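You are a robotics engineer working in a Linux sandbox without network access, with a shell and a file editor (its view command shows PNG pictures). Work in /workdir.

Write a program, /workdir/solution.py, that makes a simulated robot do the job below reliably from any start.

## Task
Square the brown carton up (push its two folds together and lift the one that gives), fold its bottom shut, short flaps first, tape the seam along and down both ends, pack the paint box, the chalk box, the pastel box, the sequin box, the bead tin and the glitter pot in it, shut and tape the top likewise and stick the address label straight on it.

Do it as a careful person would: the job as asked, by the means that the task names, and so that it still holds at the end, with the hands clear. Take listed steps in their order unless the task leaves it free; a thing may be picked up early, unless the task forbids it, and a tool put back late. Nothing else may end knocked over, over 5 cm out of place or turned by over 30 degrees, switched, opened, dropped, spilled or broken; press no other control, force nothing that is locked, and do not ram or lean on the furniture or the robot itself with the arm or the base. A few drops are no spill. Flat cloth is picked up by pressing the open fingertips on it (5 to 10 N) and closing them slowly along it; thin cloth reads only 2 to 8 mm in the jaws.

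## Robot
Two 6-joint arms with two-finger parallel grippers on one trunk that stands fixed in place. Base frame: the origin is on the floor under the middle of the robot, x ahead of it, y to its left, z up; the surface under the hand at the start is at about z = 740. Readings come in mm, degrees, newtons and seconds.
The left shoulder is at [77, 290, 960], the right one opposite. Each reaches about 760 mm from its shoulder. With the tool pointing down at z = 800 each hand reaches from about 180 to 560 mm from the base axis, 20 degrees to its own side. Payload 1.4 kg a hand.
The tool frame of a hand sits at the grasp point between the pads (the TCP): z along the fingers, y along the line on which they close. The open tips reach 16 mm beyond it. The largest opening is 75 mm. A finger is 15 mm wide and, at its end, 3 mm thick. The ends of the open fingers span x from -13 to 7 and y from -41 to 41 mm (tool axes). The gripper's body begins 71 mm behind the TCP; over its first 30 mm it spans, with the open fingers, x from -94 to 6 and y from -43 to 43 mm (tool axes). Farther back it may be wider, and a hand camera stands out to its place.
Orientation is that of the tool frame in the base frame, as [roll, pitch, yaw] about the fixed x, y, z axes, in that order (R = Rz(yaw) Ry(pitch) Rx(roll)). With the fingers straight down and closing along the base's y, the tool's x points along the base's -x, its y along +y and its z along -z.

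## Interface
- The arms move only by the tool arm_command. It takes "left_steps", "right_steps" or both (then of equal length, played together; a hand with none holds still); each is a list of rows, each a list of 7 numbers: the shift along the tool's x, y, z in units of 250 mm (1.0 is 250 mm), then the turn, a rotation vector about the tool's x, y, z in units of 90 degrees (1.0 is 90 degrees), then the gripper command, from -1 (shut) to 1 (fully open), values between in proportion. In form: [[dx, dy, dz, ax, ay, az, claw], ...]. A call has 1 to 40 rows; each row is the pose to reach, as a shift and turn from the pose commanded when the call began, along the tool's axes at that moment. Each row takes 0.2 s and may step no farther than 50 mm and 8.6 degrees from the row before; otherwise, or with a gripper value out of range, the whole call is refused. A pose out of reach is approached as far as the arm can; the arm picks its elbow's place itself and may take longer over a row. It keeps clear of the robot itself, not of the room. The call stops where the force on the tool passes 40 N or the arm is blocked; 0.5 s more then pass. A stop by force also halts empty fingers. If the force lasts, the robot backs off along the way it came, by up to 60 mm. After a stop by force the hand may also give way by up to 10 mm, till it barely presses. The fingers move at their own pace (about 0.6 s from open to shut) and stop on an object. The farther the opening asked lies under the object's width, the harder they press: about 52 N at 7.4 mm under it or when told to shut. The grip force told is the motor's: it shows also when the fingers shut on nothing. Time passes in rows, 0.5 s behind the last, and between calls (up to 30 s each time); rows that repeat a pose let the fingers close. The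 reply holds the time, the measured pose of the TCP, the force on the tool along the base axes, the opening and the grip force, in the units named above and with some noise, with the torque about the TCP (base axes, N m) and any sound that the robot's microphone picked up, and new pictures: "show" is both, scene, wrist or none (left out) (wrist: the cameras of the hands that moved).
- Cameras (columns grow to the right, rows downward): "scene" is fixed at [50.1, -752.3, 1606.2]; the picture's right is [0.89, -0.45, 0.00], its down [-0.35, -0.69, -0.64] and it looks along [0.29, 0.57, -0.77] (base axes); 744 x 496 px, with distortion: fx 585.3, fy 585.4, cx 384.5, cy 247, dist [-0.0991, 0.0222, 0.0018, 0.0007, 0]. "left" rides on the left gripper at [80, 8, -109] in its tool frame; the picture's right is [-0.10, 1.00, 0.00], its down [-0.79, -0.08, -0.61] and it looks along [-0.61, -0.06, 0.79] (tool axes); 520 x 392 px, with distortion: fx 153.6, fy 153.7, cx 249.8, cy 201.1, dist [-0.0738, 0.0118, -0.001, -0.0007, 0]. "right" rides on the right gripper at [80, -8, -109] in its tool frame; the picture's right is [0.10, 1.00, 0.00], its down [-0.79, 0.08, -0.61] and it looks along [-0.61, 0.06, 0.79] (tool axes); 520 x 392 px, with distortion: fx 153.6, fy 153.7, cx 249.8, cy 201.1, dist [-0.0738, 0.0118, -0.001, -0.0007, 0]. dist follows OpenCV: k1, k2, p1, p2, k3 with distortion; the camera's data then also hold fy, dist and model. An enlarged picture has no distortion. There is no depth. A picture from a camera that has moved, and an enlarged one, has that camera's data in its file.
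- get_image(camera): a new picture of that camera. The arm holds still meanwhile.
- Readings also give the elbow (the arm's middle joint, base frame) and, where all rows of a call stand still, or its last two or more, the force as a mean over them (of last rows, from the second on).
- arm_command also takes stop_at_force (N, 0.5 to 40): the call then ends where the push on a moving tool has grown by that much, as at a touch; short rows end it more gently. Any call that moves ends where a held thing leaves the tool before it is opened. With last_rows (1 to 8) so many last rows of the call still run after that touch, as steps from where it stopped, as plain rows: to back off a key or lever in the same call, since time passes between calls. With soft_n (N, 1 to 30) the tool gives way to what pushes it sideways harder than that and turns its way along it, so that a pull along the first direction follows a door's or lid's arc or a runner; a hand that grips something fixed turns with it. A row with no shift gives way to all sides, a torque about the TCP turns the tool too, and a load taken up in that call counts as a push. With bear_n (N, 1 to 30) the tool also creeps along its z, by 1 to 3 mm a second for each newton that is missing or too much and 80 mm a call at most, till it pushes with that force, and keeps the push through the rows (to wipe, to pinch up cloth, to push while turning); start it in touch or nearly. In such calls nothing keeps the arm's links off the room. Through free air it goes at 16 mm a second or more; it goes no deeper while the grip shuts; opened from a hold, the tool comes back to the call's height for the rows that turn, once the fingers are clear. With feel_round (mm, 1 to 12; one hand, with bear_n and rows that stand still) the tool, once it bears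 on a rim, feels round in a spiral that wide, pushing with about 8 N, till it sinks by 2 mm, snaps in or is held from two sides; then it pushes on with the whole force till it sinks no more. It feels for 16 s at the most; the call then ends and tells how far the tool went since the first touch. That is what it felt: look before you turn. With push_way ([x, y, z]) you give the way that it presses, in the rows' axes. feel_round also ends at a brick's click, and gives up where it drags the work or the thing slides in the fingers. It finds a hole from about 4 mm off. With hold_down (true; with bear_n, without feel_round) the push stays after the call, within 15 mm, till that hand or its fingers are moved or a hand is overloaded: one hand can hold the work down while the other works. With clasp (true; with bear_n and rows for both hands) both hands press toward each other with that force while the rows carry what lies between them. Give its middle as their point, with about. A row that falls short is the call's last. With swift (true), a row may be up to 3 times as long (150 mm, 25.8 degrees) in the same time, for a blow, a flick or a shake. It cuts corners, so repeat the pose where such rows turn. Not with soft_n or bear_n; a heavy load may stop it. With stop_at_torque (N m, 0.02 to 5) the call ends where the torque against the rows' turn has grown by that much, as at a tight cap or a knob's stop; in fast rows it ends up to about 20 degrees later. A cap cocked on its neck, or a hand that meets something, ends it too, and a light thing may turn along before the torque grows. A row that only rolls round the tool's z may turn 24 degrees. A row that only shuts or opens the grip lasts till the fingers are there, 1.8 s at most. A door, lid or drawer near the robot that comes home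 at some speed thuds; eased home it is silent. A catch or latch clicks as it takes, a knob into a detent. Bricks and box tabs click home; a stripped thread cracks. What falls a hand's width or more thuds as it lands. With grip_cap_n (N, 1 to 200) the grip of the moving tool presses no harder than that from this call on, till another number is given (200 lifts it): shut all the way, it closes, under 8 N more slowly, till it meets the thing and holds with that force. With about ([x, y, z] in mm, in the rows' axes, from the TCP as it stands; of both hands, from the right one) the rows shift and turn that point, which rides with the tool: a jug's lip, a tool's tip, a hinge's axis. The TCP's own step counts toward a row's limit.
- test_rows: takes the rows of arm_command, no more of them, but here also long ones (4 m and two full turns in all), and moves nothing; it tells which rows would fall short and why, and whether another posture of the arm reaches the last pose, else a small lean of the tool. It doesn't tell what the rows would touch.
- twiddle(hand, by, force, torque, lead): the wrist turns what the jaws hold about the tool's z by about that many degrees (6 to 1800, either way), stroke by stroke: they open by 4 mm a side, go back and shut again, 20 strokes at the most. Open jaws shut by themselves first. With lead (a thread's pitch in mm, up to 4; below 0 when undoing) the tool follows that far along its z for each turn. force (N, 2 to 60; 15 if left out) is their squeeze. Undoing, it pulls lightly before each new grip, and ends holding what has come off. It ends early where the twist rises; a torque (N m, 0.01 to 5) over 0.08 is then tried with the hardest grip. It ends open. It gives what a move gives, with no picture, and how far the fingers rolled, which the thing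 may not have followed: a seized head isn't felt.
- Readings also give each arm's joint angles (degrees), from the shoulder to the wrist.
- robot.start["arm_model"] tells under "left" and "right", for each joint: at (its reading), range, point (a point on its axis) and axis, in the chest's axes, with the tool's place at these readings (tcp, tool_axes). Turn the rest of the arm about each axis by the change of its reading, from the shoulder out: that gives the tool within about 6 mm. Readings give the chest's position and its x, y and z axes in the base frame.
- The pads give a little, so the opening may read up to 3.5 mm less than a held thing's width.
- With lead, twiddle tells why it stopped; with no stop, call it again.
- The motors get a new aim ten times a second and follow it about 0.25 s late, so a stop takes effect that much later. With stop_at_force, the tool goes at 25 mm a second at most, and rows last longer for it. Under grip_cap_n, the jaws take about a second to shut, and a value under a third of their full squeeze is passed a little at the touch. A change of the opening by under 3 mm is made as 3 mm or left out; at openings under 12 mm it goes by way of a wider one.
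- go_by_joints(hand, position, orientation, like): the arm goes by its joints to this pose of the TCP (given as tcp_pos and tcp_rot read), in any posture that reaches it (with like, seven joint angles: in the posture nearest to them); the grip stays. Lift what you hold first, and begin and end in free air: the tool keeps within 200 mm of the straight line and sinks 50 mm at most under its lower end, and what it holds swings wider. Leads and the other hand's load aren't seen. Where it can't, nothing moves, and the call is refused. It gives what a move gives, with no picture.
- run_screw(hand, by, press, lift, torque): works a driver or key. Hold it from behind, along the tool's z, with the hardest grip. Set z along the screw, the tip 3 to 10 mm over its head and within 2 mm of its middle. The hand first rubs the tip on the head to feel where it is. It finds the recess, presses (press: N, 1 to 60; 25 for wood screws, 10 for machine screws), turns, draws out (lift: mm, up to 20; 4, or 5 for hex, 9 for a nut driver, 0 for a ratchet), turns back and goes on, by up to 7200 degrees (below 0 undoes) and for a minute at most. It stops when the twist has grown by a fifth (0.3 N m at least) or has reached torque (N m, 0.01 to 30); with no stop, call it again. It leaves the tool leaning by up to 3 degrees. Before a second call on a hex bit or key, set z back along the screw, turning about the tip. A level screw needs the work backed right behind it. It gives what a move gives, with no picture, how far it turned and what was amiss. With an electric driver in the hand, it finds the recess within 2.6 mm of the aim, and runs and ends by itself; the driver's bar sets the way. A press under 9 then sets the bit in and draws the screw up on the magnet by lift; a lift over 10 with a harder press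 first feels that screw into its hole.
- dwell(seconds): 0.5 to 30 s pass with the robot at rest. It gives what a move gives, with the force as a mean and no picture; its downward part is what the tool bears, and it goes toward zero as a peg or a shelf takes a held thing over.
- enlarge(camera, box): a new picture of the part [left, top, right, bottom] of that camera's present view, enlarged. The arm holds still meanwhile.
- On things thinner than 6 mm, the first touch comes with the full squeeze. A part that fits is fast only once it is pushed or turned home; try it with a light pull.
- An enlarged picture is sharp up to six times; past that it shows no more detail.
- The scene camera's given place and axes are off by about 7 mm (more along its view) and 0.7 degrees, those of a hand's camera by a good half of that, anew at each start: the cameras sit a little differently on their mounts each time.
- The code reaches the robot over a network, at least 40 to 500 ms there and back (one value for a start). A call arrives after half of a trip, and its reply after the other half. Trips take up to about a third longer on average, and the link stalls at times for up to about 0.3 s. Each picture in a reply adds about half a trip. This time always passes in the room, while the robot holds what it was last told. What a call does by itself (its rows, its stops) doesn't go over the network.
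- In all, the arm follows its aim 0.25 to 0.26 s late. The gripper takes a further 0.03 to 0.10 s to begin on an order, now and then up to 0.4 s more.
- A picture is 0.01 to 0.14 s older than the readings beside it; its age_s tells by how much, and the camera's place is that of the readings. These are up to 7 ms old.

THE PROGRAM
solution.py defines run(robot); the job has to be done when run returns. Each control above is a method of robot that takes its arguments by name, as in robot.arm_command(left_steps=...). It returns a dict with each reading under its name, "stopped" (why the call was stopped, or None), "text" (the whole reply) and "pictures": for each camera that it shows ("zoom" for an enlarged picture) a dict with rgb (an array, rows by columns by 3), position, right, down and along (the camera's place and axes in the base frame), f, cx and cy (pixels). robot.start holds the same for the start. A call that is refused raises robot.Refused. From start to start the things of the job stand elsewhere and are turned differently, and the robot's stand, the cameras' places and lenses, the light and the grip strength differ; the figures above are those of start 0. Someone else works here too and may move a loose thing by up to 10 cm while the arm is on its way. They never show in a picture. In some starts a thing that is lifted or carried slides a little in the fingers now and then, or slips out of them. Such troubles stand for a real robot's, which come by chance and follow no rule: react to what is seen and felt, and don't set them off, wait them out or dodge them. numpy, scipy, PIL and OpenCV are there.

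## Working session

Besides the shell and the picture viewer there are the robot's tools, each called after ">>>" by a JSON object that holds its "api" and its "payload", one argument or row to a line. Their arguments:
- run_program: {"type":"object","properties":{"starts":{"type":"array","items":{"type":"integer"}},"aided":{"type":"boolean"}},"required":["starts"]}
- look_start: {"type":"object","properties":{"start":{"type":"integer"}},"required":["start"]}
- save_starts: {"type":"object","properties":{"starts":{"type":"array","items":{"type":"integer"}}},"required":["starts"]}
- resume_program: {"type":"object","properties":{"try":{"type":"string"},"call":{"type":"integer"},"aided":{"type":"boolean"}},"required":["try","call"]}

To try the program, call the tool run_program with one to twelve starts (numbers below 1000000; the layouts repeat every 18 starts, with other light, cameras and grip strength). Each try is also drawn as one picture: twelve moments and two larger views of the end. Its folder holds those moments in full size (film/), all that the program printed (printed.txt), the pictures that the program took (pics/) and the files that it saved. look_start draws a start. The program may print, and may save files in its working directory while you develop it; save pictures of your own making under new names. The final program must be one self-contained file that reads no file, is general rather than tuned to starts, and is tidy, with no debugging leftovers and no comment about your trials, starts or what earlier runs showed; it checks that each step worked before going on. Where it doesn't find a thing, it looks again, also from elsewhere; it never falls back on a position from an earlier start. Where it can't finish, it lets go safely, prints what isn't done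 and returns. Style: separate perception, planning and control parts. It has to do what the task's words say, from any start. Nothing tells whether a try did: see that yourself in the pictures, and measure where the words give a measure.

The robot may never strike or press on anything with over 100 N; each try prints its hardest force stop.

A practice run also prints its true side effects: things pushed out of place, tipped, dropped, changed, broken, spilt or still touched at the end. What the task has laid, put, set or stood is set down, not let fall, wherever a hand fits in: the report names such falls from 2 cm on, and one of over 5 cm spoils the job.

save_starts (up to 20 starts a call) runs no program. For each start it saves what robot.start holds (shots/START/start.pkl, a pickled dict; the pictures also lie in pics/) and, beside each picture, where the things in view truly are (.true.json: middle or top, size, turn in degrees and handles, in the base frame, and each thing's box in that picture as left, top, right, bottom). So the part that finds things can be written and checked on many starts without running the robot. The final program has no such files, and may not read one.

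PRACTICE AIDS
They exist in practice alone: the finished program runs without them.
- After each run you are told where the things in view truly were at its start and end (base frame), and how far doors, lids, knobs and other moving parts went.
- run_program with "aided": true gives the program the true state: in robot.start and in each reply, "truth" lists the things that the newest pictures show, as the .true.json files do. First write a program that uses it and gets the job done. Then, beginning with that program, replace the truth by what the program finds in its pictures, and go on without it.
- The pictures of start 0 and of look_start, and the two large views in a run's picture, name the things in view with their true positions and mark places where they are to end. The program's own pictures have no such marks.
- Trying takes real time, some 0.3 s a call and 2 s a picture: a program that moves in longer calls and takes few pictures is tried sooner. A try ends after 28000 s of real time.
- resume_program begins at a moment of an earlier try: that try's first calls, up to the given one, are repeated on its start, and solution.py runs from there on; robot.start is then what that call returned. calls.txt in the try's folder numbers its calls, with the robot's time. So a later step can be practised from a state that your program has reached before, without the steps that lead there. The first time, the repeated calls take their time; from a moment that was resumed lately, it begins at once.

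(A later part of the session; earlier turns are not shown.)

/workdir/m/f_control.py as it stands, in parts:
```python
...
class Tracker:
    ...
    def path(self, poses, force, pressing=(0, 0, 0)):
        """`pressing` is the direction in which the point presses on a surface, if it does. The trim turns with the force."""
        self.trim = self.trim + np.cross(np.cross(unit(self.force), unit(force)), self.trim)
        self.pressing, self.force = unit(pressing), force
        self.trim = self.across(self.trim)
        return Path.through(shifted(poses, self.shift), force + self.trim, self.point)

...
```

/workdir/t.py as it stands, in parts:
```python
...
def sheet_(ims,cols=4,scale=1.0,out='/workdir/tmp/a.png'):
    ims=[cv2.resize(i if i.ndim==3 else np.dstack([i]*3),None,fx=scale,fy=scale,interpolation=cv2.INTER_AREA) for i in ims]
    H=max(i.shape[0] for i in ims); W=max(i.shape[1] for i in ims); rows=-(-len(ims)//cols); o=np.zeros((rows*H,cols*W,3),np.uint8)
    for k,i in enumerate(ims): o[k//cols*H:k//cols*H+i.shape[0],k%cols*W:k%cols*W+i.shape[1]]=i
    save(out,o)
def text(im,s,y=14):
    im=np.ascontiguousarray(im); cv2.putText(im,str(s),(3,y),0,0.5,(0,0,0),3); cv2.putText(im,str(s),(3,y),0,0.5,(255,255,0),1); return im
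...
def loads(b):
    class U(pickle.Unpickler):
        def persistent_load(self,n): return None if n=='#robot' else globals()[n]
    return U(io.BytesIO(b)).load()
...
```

```bash
cd /workdir && sed -n 268,492p m/d_see.py; ./py - <<'E'
from t import *
import glob
for n in (656,691,693,699,707):
    f=f'runs/087_start40/v{n:03d}.pkl'
    import os
    print(n,os.path.exists(f))
E
cat t.py | head -60
```

```text
def tint_of(rgb):
    """Red and blue against green, whatever the brightness."""
    logs = np.log(rgb + 8)
    return logs[..., ::2] - logs[..., 1:2]


class Colours:
    """What the pixels of a view look like; each answer runs from -1 (no) to 1 (yes)."""

    def __init__(self, view):
        rgb = blurred(view.rgb.astype(np.float32), 0.8)
        self.tint, self.light = cv2.medianBlur(tint_of(rgb), 3) - view.white.astype(np.float32), rgb.mean(-1)
        self.grey = np.clip((0.11 - norm(self.tint - np.float32((0, 0.02)))) / 0.03, -1, 1)
        greys = self.light[(self.grey > 0) & (self.light > 0.55 * np.median(self.light))]
        self.table_light = np.percentile(greys, 50) if greys.size > 500 else np.median(self.light)

    def depth(self, tint):
        """How many times this tint each pixel has."""
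        return self.tint @ np.float32(np.divide(tint, np.dot(tint, tint)))

    def like(self, tint, palest=0.4, deepest=3.0, degrees=14):
        along, across = self.depth(tint), np.abs(self.depth((-tint[1], tint[0])))
        margins = [(along - palest) / 0.15, (deepest - along) / 0.15, (np.radians(degrees) * along - across) / 0.05, (self.light - 22) / 6]
        return np.clip(np.minimum.reduce(margins), -1, 1)

    def cardboard(self, taped=False):
        return self.like(CARDBOARD, 0.55, 3.2 if taped else 2.1, 15)

    def white(self):
        return np.minimum(np.clip((0.3 - norm(self.tint)) / 0.05, -1, 1), np.clip((self.light / self.table_light - 1.25) / 0.08, -1, 1))

    def dark(self):
        return np.minimum(np.clip((0.12 - self.tint[..., 0]) / 0.05, -1, 1), np.clip((0.5 - self.light / self.table_light) / 0.1, -1, 1))

    def table(self):
        return np.minimum.reduce([self.grey, -self.white(), -self.dark()])


def lying(p, height=0.0):
    return level_pose(p[..., 0], p[..., 1], TABLE + height, p[..., 2])


def flat_place(frame):
    return vec(*place_of(frame)[:2], yaw_of(frame))


Found = namedtuple('Found', 'value agreement shown')  # agreement with the pictures, -1 to 1; share of the shape in them


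def locate(views, terms, starts, spread, hiders=(), sweeps=(), pull=0.0):
    """The parameters that fit the views best, searched for near the likeliest of `starts`.

    Each term is a function that marks pixels of a view, and one that gives the shape which should cover them.
    `sweeps` names parameters with all the values to try for them; `pull` holds parameters near those of the first start.
    """
    starts, spread = np.atleast_2d(starts).astype(float), np.asarray(spread, float)
    images = [[marks(view) for view in views] for marks, _ in terms]
    rough, fine = ([[Evidence(view, image, hiders, scale) for view, image in zip(views, some)] for some in images] for scale in (0.25, 0.75))

    def merit_by(evidences):
        merits = [covering(some, shape) for some, (_, shape) in zip(evidences, terms)]
        return lambda tried: sum(merit(tried) for merit in merits) - (pull * np.abs(tried - starts[0])).sum(-1)

    merit = merit_by(rough)
    best, _ = max((search(merit, start, spread, 9, 96) for start in likeliest(starts, merit(starts), 30, 3)), key=lambda f: f[1])
    for share in (0.6, 0.3) if sweeps else ():
        for index, values in sweeps:
            tried = np.tile(best, (len(values) + 1, 1))
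            tried[1:, index] = values
            best = tried[np.argmax(merit(tried))]
        best, _ = search(merit, best, share * spread, 7, 96)
    best, _ = search(merit_by(fine), best, spread / 5, 8, 64)
    solids = terms[0][1](best[None])
    agreed, shown, whole = np.transpose([(e.sums(solids)[0], e.sums(solids, e.seen)[0], e.area(solids)) for e in fine[0]])
    return Found(best, float(agreed.sum() / max(shown.sum(), 1)), float(np.max(shown / np.maximum(whole, 1))))


def closed(image, view, millimetres):
    """The image with its dark gaps filled, up to about this size at a hand's distance."""
    size = int(millimetres * view.matrix[0, 0] / 300) // 2 * 2 + 3
    return cv2.morphologyEx(image.astype(np.float32), cv2.MORPH_CLOSE, cv2.getStructuringElement(cv2.MORPH_ELLIPSE, (size, size)))


def hulls(mask, view, millimetres):
    """1 within the convex hull of each patch of the mask that is no larger than this on the table, else -1."""
    image = np.full(mask.shape, -1, np.float32)
    for contour in cv2.findContours(mask.astype(np.uint8), cv2.RETR_EXTERNAL, cv2.CHAIN_APPROX_SIMPLE)[0]:
        if np.ptp(view.on_plane(contour[:, 0], pose(TABLE * EZ)), axis=0).max() < millimetres:
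            fill(image, 16 * contour, 1)
    return image


def sweep_over(xs, ys, yaws, *rest):
    return np.array(list(itertools.product(xs, ys, yaws, *rest)), float)


# ---------------------------------------------------------------------------------------------- finding the things
AROUND = range(-100, 101, 25)  # how far from its last place a thing is looked for


def corners_of(boxes):
    return [box.corners() for box in boxes]


def find_tube(views, guess=None, hiders=()):
    """The carton as it lies. Without a guess it is taken to be flat."""
    terms = [(lambda view: Colours(view).cardboard(), lambda p: corners_of(Tube(lying(p), p[..., 3]).boxes()))]
    if guess is None:
        starts, spread = sweep_over(range(200, 580, 35), range(-200, 230, 35), (-24, -8, 8, 24), (2,)), (20, 20, 6, 0.01)
    else:
        starts = np.r_[flat_place(guess.frame), 0] + sweep_over(AROUND, AROUND, (-15, 0, 15), (2, 30, 60, 90, 120))
        spread = (14, 14, 6, 10)
    found = locate(views, terms, starts, spread, hiders)
    return found._replace(value=Tube(lying(found.value), abs(found.value[3])))


def find_carton(views, guess, hiders=()):
    """The standing carton and its upper flaps, near a guess. It can be out of square only while all its flaps are straight."""
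    def carton(p):
        return Carton(lying(p), guess.middle, p[..., 3:7], loose * p[..., 7])

    loose = bool(guess.middle == ON_FLAPS and guess.flaps.max() < 40)
    starts = np.r_[flat_place(guess.frame), guess.flaps, 0] + sweep_over(AROUND, AROUND, (-20, 0, 20), *[(0,)] * 5)
    sweeps = [(7, range(-40, 41, 5))] * loose + [(3 + k, range(-30, 95, 6)) for k in range(4)]
    terms = [(lambda view: Colours(view).cardboard(taped=guess.flaps.min() > 70), lambda p: corners_of(carton(p).boxes()))]
    found = locate(views, terms, starts, (12, 12, 6, 5, 5, 5, 5, 8), hiders, sweeps, vec(0, 0, 0, 10, 10, 10, 10, 4))
    best = carton(found.value)
    return found._replace(value=best._replace(flaps=np.where(np.abs(best.flaps) < 14, 0, best.flaps)))


def taped_shares(views, carton):
    """How much of the seam, and of the walls under its two ends, shows the tape's redder tint in at least one view."""
    def taped(view, plane, first, last):
        red, seen = (view.flattened(layer, plane, (-68, first), (69, last), 4) for layer in (Colours(view).tint[..., 0].copy(), view.in_sight()))
        middle, beside = np.median(red[:, 14:21], 1), np.median(np.hstack([red[:, :8], red[:, -8:]]), 1)
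        return (middle > beside + 0.055) & (seen[:, 14:21].min(1) > 0.9) & (unit(apply(inv(plane), place_of(view.pose)))[2] > 0.25)

    strips = [(raised(carton.frame, carton.top), -108, 109)] + [(turned(carton.side(k), EX, -90), 6, 35) for k in (0, 2)]
    return [float(np.any([taped(view, *strip) for view in views], 0).mean()) for strip in strips]


def find_good(views, good, guess=None, reach=0.0, hiders=()):
    """The frame of one of the goods: anywhere on the table's left, or within reach of a guess and at its height."""
    height = 0 if guess is None else guess[2, 3] - TABLE

    def its_look(view):
        colours = Colours(view)
        own = colours.like(good.tint, 0.35)
        printed = closed(np.maximum(own, colours.white()), view, 5)
        return np.maximum(own, np.minimum(np.max([printed, hulls(own > 0, view, 150), hulls(printed > -0.4, view, 150)], 0), 0.6))

    def shape(p):
        return [good.solid(lying(p, height))]

    def shares(evidences):
        """The mean evidence on each place, and in a ring around it."""
        discs = [[drum(lying(places, height), good.size[0] / 2 + more, 0, good.size[2])] for more in (0, 25)]
        marked, seen = (np.diff([sum(e.sums(disc, getattr(e, layer)) for e in evidences) for disc in discs], axis=0, prepend=0)
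                        for layer in ('image', 'seen'))
        return marked / (seen + 300)

    def fit(place):
        starts = place + sweep_over((-12, 0, 12), (-12, 0, 12), (0,) if good.round else range(0, 180, 15))
        found = locate(views, [(its_look, shape)], starts, (7, 7, 10), hiders)
        solids = shape(found.value[None])
        coloured = sum(e.sums(solids)[0] for e in own) / max(sum(e.sums(solids, e.seen)[0] for e in own), 1)
        return Found(lying(found.value, height), min(found.agreement, 5 * coloured), found.shown)

    places = sweep_over(range(150, 800, 15), range(-150, 600, 15), (0,))
    if guess is not None:
        places = flat_place(guess) * (1, 1, 0) + sweep_over(*[np.arange(-reach, reach + 1, 12)] * 2, (0,))
    colours = [Colours(view) for view in views]
    own, table = ([Evidence(view, np.maximum(marks(c), 0), hiders, 0.25) for view, c in zip(views, colours)]
                  for marks in (lambda c: c.like(good.tint, 0.55), Colours.table))
    merits = np.subtract(*shares(own)) * (shares(table)[1] + 0.05)
    fits = [fit(place) for place in likeliest(places, merits, 50, 2 if guess is None else 1)]
    return max(fits, key=lambda found: found.agreement * min(found.shown, 0.5))


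def find_gun(views, guess=None, hiders=()):
    """The frame of the tape gun as it lies: roughly from its roll and its handle, then from its red parts alone."""
    def frame(p):
        return lying(p, GUN_LYING) @ inv(ROLL)

    def red(view):
        return closed(Colours(view).like(RED, 0.45, 2, 25), view, 1)

    def red_parts(p):
        return [drum(frame(p) @ HUB, HUB_RADIUS, 0, 0.1), Box.spanning(frame(p), *HANDLE).corners()]

    def coloured(view):
        return closed(np.maximum(Colours(view).like(TAPE_ROLL, 0.72, 2, 16), red(view)), view, 3)

    def coloured_parts(p):
        return [drum(frame(p) @ ROLL, ROLL_RADIUS, -TAPE_WIDTH / 2, TAPE_WIDTH / 2), red_parts(p)[1]]

    if guess is None:
        starts = sweep_over(range(250, 700, 25), range(-650, -150, 25), range(-45, 120, 15))
    else:
        starts = flat_place(guess @ ROLL) + sweep_over(range(-120, 121, 20), range(-120, 121, 20), range(-45, 46, 15))
    rough = locate(views, [(coloured, coloured_parts), (red, red_parts)], starts, (12, 12, 8), hiders)
    found = locate(views, [(red, red_parts)], rough.value, (5, 5, 3), hiders)
    return found._replace(value=frame(found.value))


def find_grip(view, tool, guess):
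    """Where the tool holds the gun's handle (see gun_grip), from the rim of the roll's red hub; None if that does not show."""
    red = cv2.morphologyEx((Colours(view).like(RED, 0.35, 2, 22) > 0).astype(np.uint8), cv2.MORPH_CLOSE, np.ones((3, 3)))

    def misses(p, rim):
        hub = tool @ inv(gun_grip(guess + (*p[:3], 0))) @ HUB @ pose(p[3] * EY)
        return np.r_[norm(apply(inv(hub), view.on_plane(rim, hub))[:, :2]) - HUB_RADIUS, p / (20, 20, 10, 4)]

    for contour in cv2.findContours(red, cv2.RETR_EXTERNAL, cv2.CHAIN_APPROX_NONE)[0]:
        hull, rim = cv2.convexHull(contour), contour[::4, 0].astype(float)
        rim = rim[[cv2.pointPolygonTest(hull, tuple(point), True) < 1.5 for point in rim]]
        rim = rim[np.all((rim > 2) & (rim < vec(*red.shape[::-1]) - 3), -1)]
        if len(rim) > 40:
            fit = least_squares(misses, np.zeros(4), loss='soft_l1', f_scale=0.3, args=(rim,))
            if np.percentile(np.abs(fit.fun), 70) < 0.6 and np.all(np.abs(fit.x) < (30, 20, 25, 8)):
                return guess + (*fit.x[:3], 0)
    return None

656 True
691 True
693 True
699 True
707 True
# dev helpers on top of the real modules
import glob, json, pickle, sys, os, time
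for _f in sorted(glob.glob('/workdir/m/[a-z]_*.py')): exec(compile(open(_f).read(),_f,'exec'))
np.set_printoptions(precision=1,suppress=True,linewidth=170)
def save(n,rgb): cv2.imwrite(n,rgb[:,:,::-1] if rgb.ndim==3 else rgb)
def sheet_(ims,cols=4,scale=1.0,out='/workdir/tmp/a.png'):
    ims=[cv2.resize(i if i.ndim==3 else np.dstack([i]*3),None,fx=scale,fy=scale,interpolation=cv2.INTER_AREA) for i in ims]
    H=max(i.shape[0] for i in ims); W=max(i.shape[1] for i in ims); rows=-(-len(ims)//cols); o=np.zeros((rows*H,cols*W,3),np.uint8)
    for k,i in enumerate(ims): o[k//cols*H:k//cols*H+i.shape[0],k%cols*W:k%cols*W+i.shape[1]]=i
    save(out,o)
def text(im,s,y=14):
    im=np.ascontiguousarray(im); cv2.putText(im,str(s),(3,y),0,0.5,(0,0,0),3); cv2.putText(im,str(s),(3,y),0,0.5,(255,255,0),1); return im
def rundir(n=None): return sorted(glob.glob('/workdir/runs/*'))[-1] if n is None else glob.glob('/workdir/runs/%03d_start%s'%(n if isinstance(n,tuple) else (n,'*')))[0]
import io
def loads(b):
    class U(pickle.Unpickler):
        def persistent_load(self,n): return None if n=='#robot' else globals()[n]
    return U(io.BytesIO(b)).load()
def views(n): return [dict(loads(open(f,'rb').read()),file=f) for f in sorted(glob.glob(rundir(n)+'/v*.pkl'))]
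def state(n,k): return loads(pickle.load(open(rundir(n)+'/states.pkl','rb'))[str(k)][1])
def draw(v,solids,im=None,col=(0,255,255)):
    im=np.ascontiguousarray(v.rgb.copy() if im is None else im)
    for c in solids: cv2.polylines(im,[cv2.convexHull(v.fixed_point(np.reshape(c,(-1,3)),1))],True,col,1,cv2.LINE_AA,4)
    return im
def grey(e): return np.dstack([np.clip(e*127+128,0,255).astype(np.uint8)]*3)
```

```bash
cd /workdir && ./py - <<'E'
from t import *
ims=[]
for n in (656,691,693,699,707,741):
    d=loads(open(f'runs/087_start40/v{n:03d}.pkl','rb').read()); v=d['view']
    k=d['truth'].get('red tape gun'); print(n,k and {a:b for a,b in k.items() if a in('centre','yaw','tilt','size')})
    ims.append(text(cv2.resize(v.rgb,(480,362)),n))
sheet_(ims,3)
E
tail -12 runs/087_start40/printed.txt | cut -c1-200
```

```text
656 None
691 None
693 {'centre': [523.0, -548.0, 769.0], 'size': [307.0, 125.0, 58.0], 'yaw': 89.0, 'tilt': 0}
699 None
707 None
741 None
Trying to tape the bottom: a move was stopped: stopped in row 9 (right hand): the held thing left the tool; the commanded pose is now the measured one
Trying to pack the sequin box: the left hand does not hold what it should
Trying to pack the bead tin: a move was stopped: stopped in row 6 (left hand): the held thing left the tool; the commanded pose is now the measured one
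Trying to tape the top: a move was stopped: stopped in row 10 (right hand): the held thing left the tool; the commanded pose is now the measured one
Trying to tape the top: a move was stopped: stopped in row 3 (right hand): the force on the tool passed its limit at 40 N (the readings are from after the stop); the commanded pose is now the measured
Trying to tape the top: the tape gun could not be gripped
Trying to tape the top: a move was stopped: stopped in row 3 (right hand): the force on the tool passed its limit at 40 N (the readings are from after the stop); the commanded pose is now the measured
```

View /workdir/tmp/a.png

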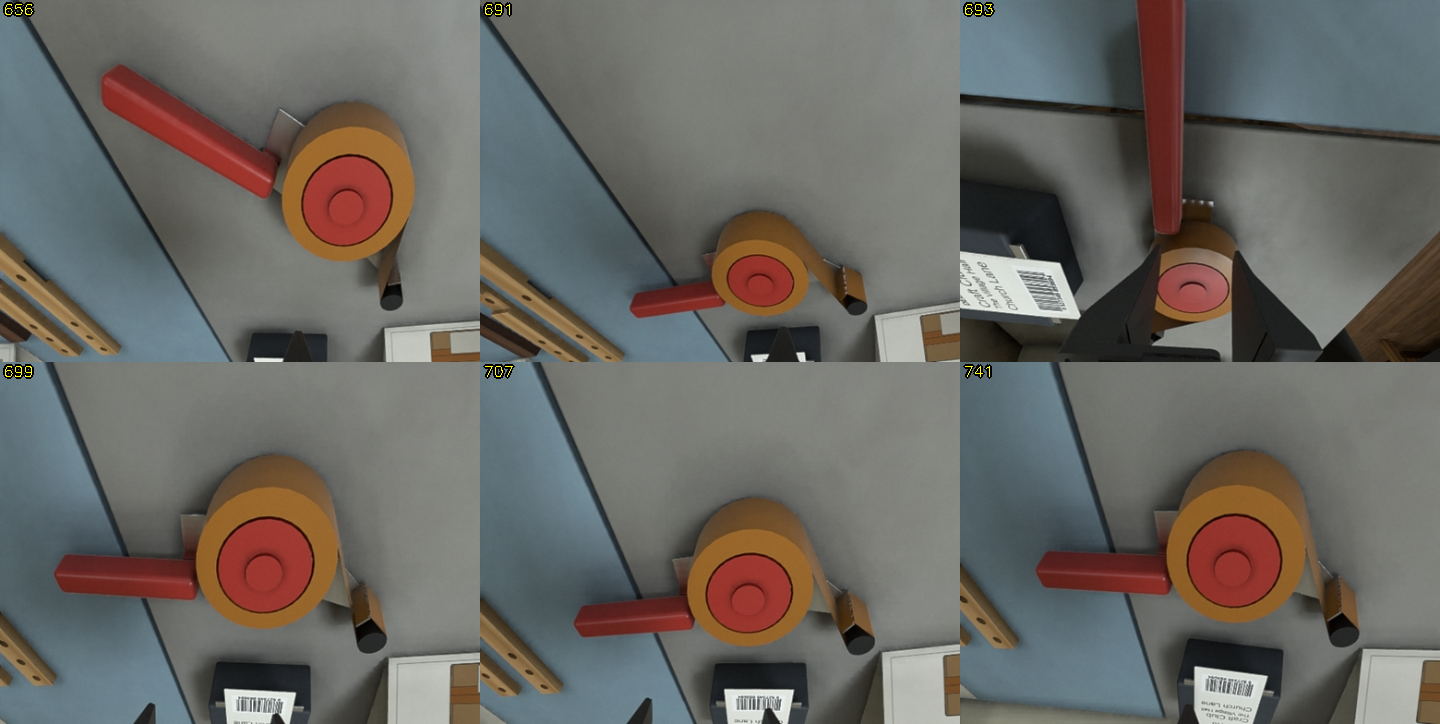

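```bash
cd /workdir && cat m/e_plan.py
```

```text
# ====================================================================================================== planning
class Path(namedtuple('Path', 'poses wrenches')):
    """Tool poses, each with the force and torque (N m, about the TCP) that the tool is to exert there."""

    @classmethod
    def through(cls, poses, force=(0, 0, 0), at=FINGERTIP):
        poses = np.reshape(poses, (-1, 4, 4))
        force = np.broadcast_to(np.asarray(force, float), (len(poses), 3))
        return cls(poses, np.hstack([force, np.cross(rotate(poses, at), force) / 1000]))

    def then(self, other):
        return Path(np.concatenate([self.poses, other.poses]), np.concatenate([self.wrenches, other.wrenches]))

    def part(self, first, last=None):
        return Path(self.poses[first:last], self.wrenches[first:last])

    def divided(self, counts):
        """The same path with each leg cut into so many steps."""
        legs = [(k, np.arange(1, n + 1) / n) for k, n in enumerate(counts)]
        poses = [between(*self.poses[k:k + 2], share) for k, share in legs]
        wrenches = [self.wrenches[k] + np.outer(share, self.wrenches[k + 1] - self.wrenches[k]) for k, share in legs]
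        return self.part(0, 1).then(Path(np.concatenate(poses), np.concatenate(wrenches)))


Load = namedtuple('Load', 'balls centre weight width')  # what a hand holds, in its tool frame
NO_LOAD = Load(np.zeros((0, 4)), np.zeros(3), 0.0, 0.0)


class Gauge:
    """Measures how far an arm stays from the things, from the robot and from the other arm, less an allowance."""

    def __init__(self, hand, carried, boxes, other, touching):
        self.hand, self.carried, self.boxes, self.other = hand, carried, boxes, other
        self.first = TIP_BALLS if touching else 0

    def __call__(self, q):
        centres, radii = arm_balls(self.hand, q, self.carried)
        near = centres[..., self.first:, :]
        padded = radii[self.first:] + np.minimum(0.04 * norm(near - centres[..., :1, :]), 12)
        low, high = near.reshape(-1, 3).min(0), near.reshape(-1, 3).max(0)
        free = near[..., 2] - TABLE
        for box in self.boxes:
            corners = box.corners().reshape(-1, 3)
            if np.all(corners.min(0) < high + 80) and np.all(corners.max(0) > low - 80):
                free = np.minimum(free, box.distance(near))
        for box in TRUNK_BOXES:
            free[..., :-UPPER_ARM_BALLS] = np.minimum(free[..., :-UPPER_ARM_BALLS], box.distance(near[..., :-UPPER_ARM_BALLS, :]) - 12)
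        free = (free - padded).min(-1)
        n, m = len(self.carried), FOREARM_BALLS + UPPER_ARM_BALLS - 2
        own = self.apart((centres[..., :n, :], radii[:n]), (centres[..., -m:, :], radii[-m:]))
        free = np.minimum(free, own - 8)
        return free if self.other is None else np.minimum(free, self.from_other(q))

    def from_other(self, q):
        return self.apart(arm_balls(self.hand, q, self.carried), self.other) - 20

    @staticmethod
    def apart(some, others):
        (a, ra), (b, rb) = some, others
        squares = (a * a).sum(-1)[..., :, None] + (b * b).sum(-1)[..., None, :] - 2 * a @ np.swapaxes(b, -1, -2)
        return (np.sqrt(np.maximum(squares, 0)) - ra[:, None] - rb).min((-1, -2))


class Planner:
    """Finds tool poses, and ways between them, that the arms reach without touching anything."""
    ROOM = 4.0  # degrees to be left to the joints' ends

    def __init__(self, arms):
        self.arms, self.obstacles = arms, {}

    def boxes(self, without):
        return [box for name, some in self.obstacles.items() if name not in without for box in some]

    def gauge(self, hand, opening=None, touching=False, without=(), boxes=(), other=True):
        """`other`: the other arm as it stands (True), not at all (None), or at all of given tool poses."""
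        arm, second = self.arms[hand], self.arms[OTHER[hand]]
        if other is not None:
            poses = second.goal[None] if other is True else other
            centres, radii = arm_balls(second.hand, inverse(second.hand, poses)[0], second.balls())
            other = centres.reshape(-1, 3), np.tile(radii, len(poses))
        return Gauge(hand, arm.balls(opening, loaded=not touching), list(boxes) + self.boxes(without), other, touching)

    def reach(self, hand, poses):
        """The margin that these poses leave to the joints' ends and to the robot's body."""
        q, room = inverse(hand, poses)
        return min(room.min() - self.ROOM, self.gauge(hand, 0, touching=True, without=self.obstacles, other=None)(q).min())

    def choose(self, gauge, build, centre, spread, cost=None, rounds=5):
        """The parameters near `centre` whose poses, build(parameters)[:, waypoint], are easiest; and the margin left."""
        centre, spread = np.asarray(centre, float), np.asarray(spread, float)

        def margins(tried):
            poses = build(tried)
            q, room = inverse(gauge.hand, poses)
            return room.min(-1) - self.ROOM, gauge(q).min(-1), poses

        def merit(tried):
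            room, free, poses = margins(tried)
            ease = sum(4 * np.minimum(m, 0) + 6 * np.tanh(np.maximum(m, 0) / 8) for m in (room, free))
            return ease - (((tried - centre) / spread) ** 2).sum(-1) - (cost(poses) if cost else 0)

        best, _ = search(merit, centre, spread, rounds)
        return best, min(float(m[0]) for m in margins(best[None])[:2])

    def solve(self, gauge, build, centre, spread, what, cost=None, least=-3.0):
        """The easiest parameters and their poses; raises Trouble if even they leave too little room."""
        for widen in (1, 2):
            best, margin = self.choose(gauge, build, centre, widen * np.asarray(spread, float), cost, 3 + widen * len(centre) // 2)
            if margin >= least:
                return best, build(best[None])[0]
        raise Trouble(f'the {gauge.hand} arm has no room to {what}')

    def viewpoint(self, hand, points, sight, spread=(20, 10, 40, 50), gauge=None):
        """A tool pose from which the camera sees these points; `sight` is heading, downward pitch, distance and roll."""
        gauge = gauge or self.gauge(hand)
        middle = (points.min(0) + points.max(0)) / 2

        def build(p):
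            axes = tool_axes(p[:, [0, 1, 3]])
            return pose(middle - p[:, 2:3] * axes[..., 2], axes @ rot(EY, p[:, 4]))[:, None] @ pose(-eye_of(hand))

        def hidden(poses):
            T = poses[:, 0]
            rays = apply_each(inv(T), points) - eye_of(hand)
            outside = (np.abs(heading(rays[..., [2, 0]]) + 38) > 49) | (np.abs(heading(rays[..., [2, 1]])) > 50)
            blocked = covered(rays, gauge.carried[:-CAMERA_BALLS, :3] - eye_of(hand), gauge.carried[:-CAMERA_BALLS, 3])
            sight_lines = points + np.linspace(0.1, 0.7, 7)[:, None, None, None] * (apply(T, eye_of(hand))[:, None] - points)
            blocked |= (TRUNK_BOXES[0].distance(sight_lines.reshape(-1, 3)).reshape(sight_lines.shape[:3]) < 5).any(0)
            if gauge.other is not None:
                blocked |= covered(rays, apply_each(inv(T), gauge.other[0]) - eye_of(hand), gauge.other[1])
            return 30 * (outside | blocked).mean(-1)

        best, margin = self.choose(gauge, build, (*sight, 8), (*spread, 10), hidden)
        if margin < -2:
            raise Trouble('no place to look from')
        return build(best[None])[0, 0]

    def route(self, hand, goal, gauge=None):
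        """Tool poses that lead from where the hand is to `goal`, straight in the joints or by way of two postures; or None."""
        gauge = gauge or self.gauge(hand)
        ends = np.stack([self.arms[hand].goal, goal])
        q_ends, rooms = inverse(hand, ends)
        free_ends, random = gauge(q_ends), np.random.default_rng(1)
        share = np.linspace(0, 1, 11)[1:, None]
        for attempt in range(10):
            if attempt == 0:
                vias = between_postures(q_ends, vec(1, 2)[None] / 3)
            else:
                back = backed(ends, random.uniform(0, 30 * attempt, (50, 2)))
                moved = shifted(back, random.normal(0, 12 * attempt, (50, 2, 3)) + EZ * random.uniform(0, 60 + 30 * attempt, (50, 2, 1)))
                vias = inverse(hand, moved)[0]
                vias += (vias[:, ::-1] - vias) * random.uniform(0, 0.6, (50, 2, 6)) * (random.random((50, 2, 1)) < 0.5)
                vias = np.clip(vias, JOINT_RANGE[:, 0] + 8, JOINT_RANGE[:, 1] - 8)
            stops = np.concatenate([np.broadcast_to(q_ends[0], vias[:, :1].shape), vias, np.broadcast_to(q_ends[1], vias[:, :1].shape)], 1)
            q = (stops[:, :-1, None] + share * np.diff(stops, axis=1)[:, :, None]).reshape(len(stops), -1, 6)
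            distances, angles = gap(forward(hand, q)[..., None, :, :], ends)
            wanted = 32 - 2 * attempt
            needed = np.minimum(wanted, (free_ends - 1.5 + wanted / 130 * (distances + angles)).min(-1))
            good = np.all((gauge(q) >= needed) & (joint_room(q) >= min(self.ROOM, *rooms) - 1), -1)
            if good.any():
                lengths = np.abs(np.diff(stops, axis=1) * (2, 2, 2, 1, 1, 0.5)).max(-1).sum(-1)
                return forward(hand, paced(hand, stops[np.argmin(np.where(good, lengths, np.inf))]))
        return None

    def way_out(self, hand):
        """The freest of some short straight ways from where the hand is."""
        tool = self.arms[hand].tool
        level = vec(cos(np.arange(0, 360, 60)), sin(np.arange(0, 360, 60)), 0)
        directions = unit(np.vstack([EZ, -tool[:3, 2], EZ - tool[:3, 2], level + EZ, level + 0.2 * EZ]))
        ways = shifted(tool, directions[:, None] * vec(15, 35, 70)[:, None])
        q, room = inverse(hand, ways)
        free = np.minimum(self.gauge(hand)(q), 25) + 3 * np.minimum(room, 0)
        return ways[np.argmax(free.sum(-1) + 10 * directions[:, 2])]


def covered(rays, centres, radii):
    """Which of the rays from the origin meet a ball before their end."""
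    along = unit(rays) @ np.swapaxes(centres, -1, -2)
    inside = (centres * centres).sum(-1)[..., None, :] - along ** 2 < radii ** 2
    return np.any(inside & (along > 0) & (along < norm(rays)[..., None]), -1)


def between_postures(q, share):
    return q[0] + share[..., None] * (q[1] - q[0])


def paced(hand, stops, step=32.0, turn=6.5):
    """Postures along the straight lines between these, a row apart."""
    q = np.concatenate([between_postures(stops[k:k + 2], np.linspace(0, 1, 30)) for k in range(len(stops) - 1)])
    poses = forward(hand, q)
    distances, angles = gap(poses[:-1], poses[1:])
    rows = np.r_[0, np.cumsum(np.maximum(distances / step, angles / turn) + 1e-6)]
    marks = np.linspace(0, rows[-1], int(rows[-1]) + 2)[1:]
    return np.stack([np.interp(marks, rows, joint) for joint in q.T], -1)
```

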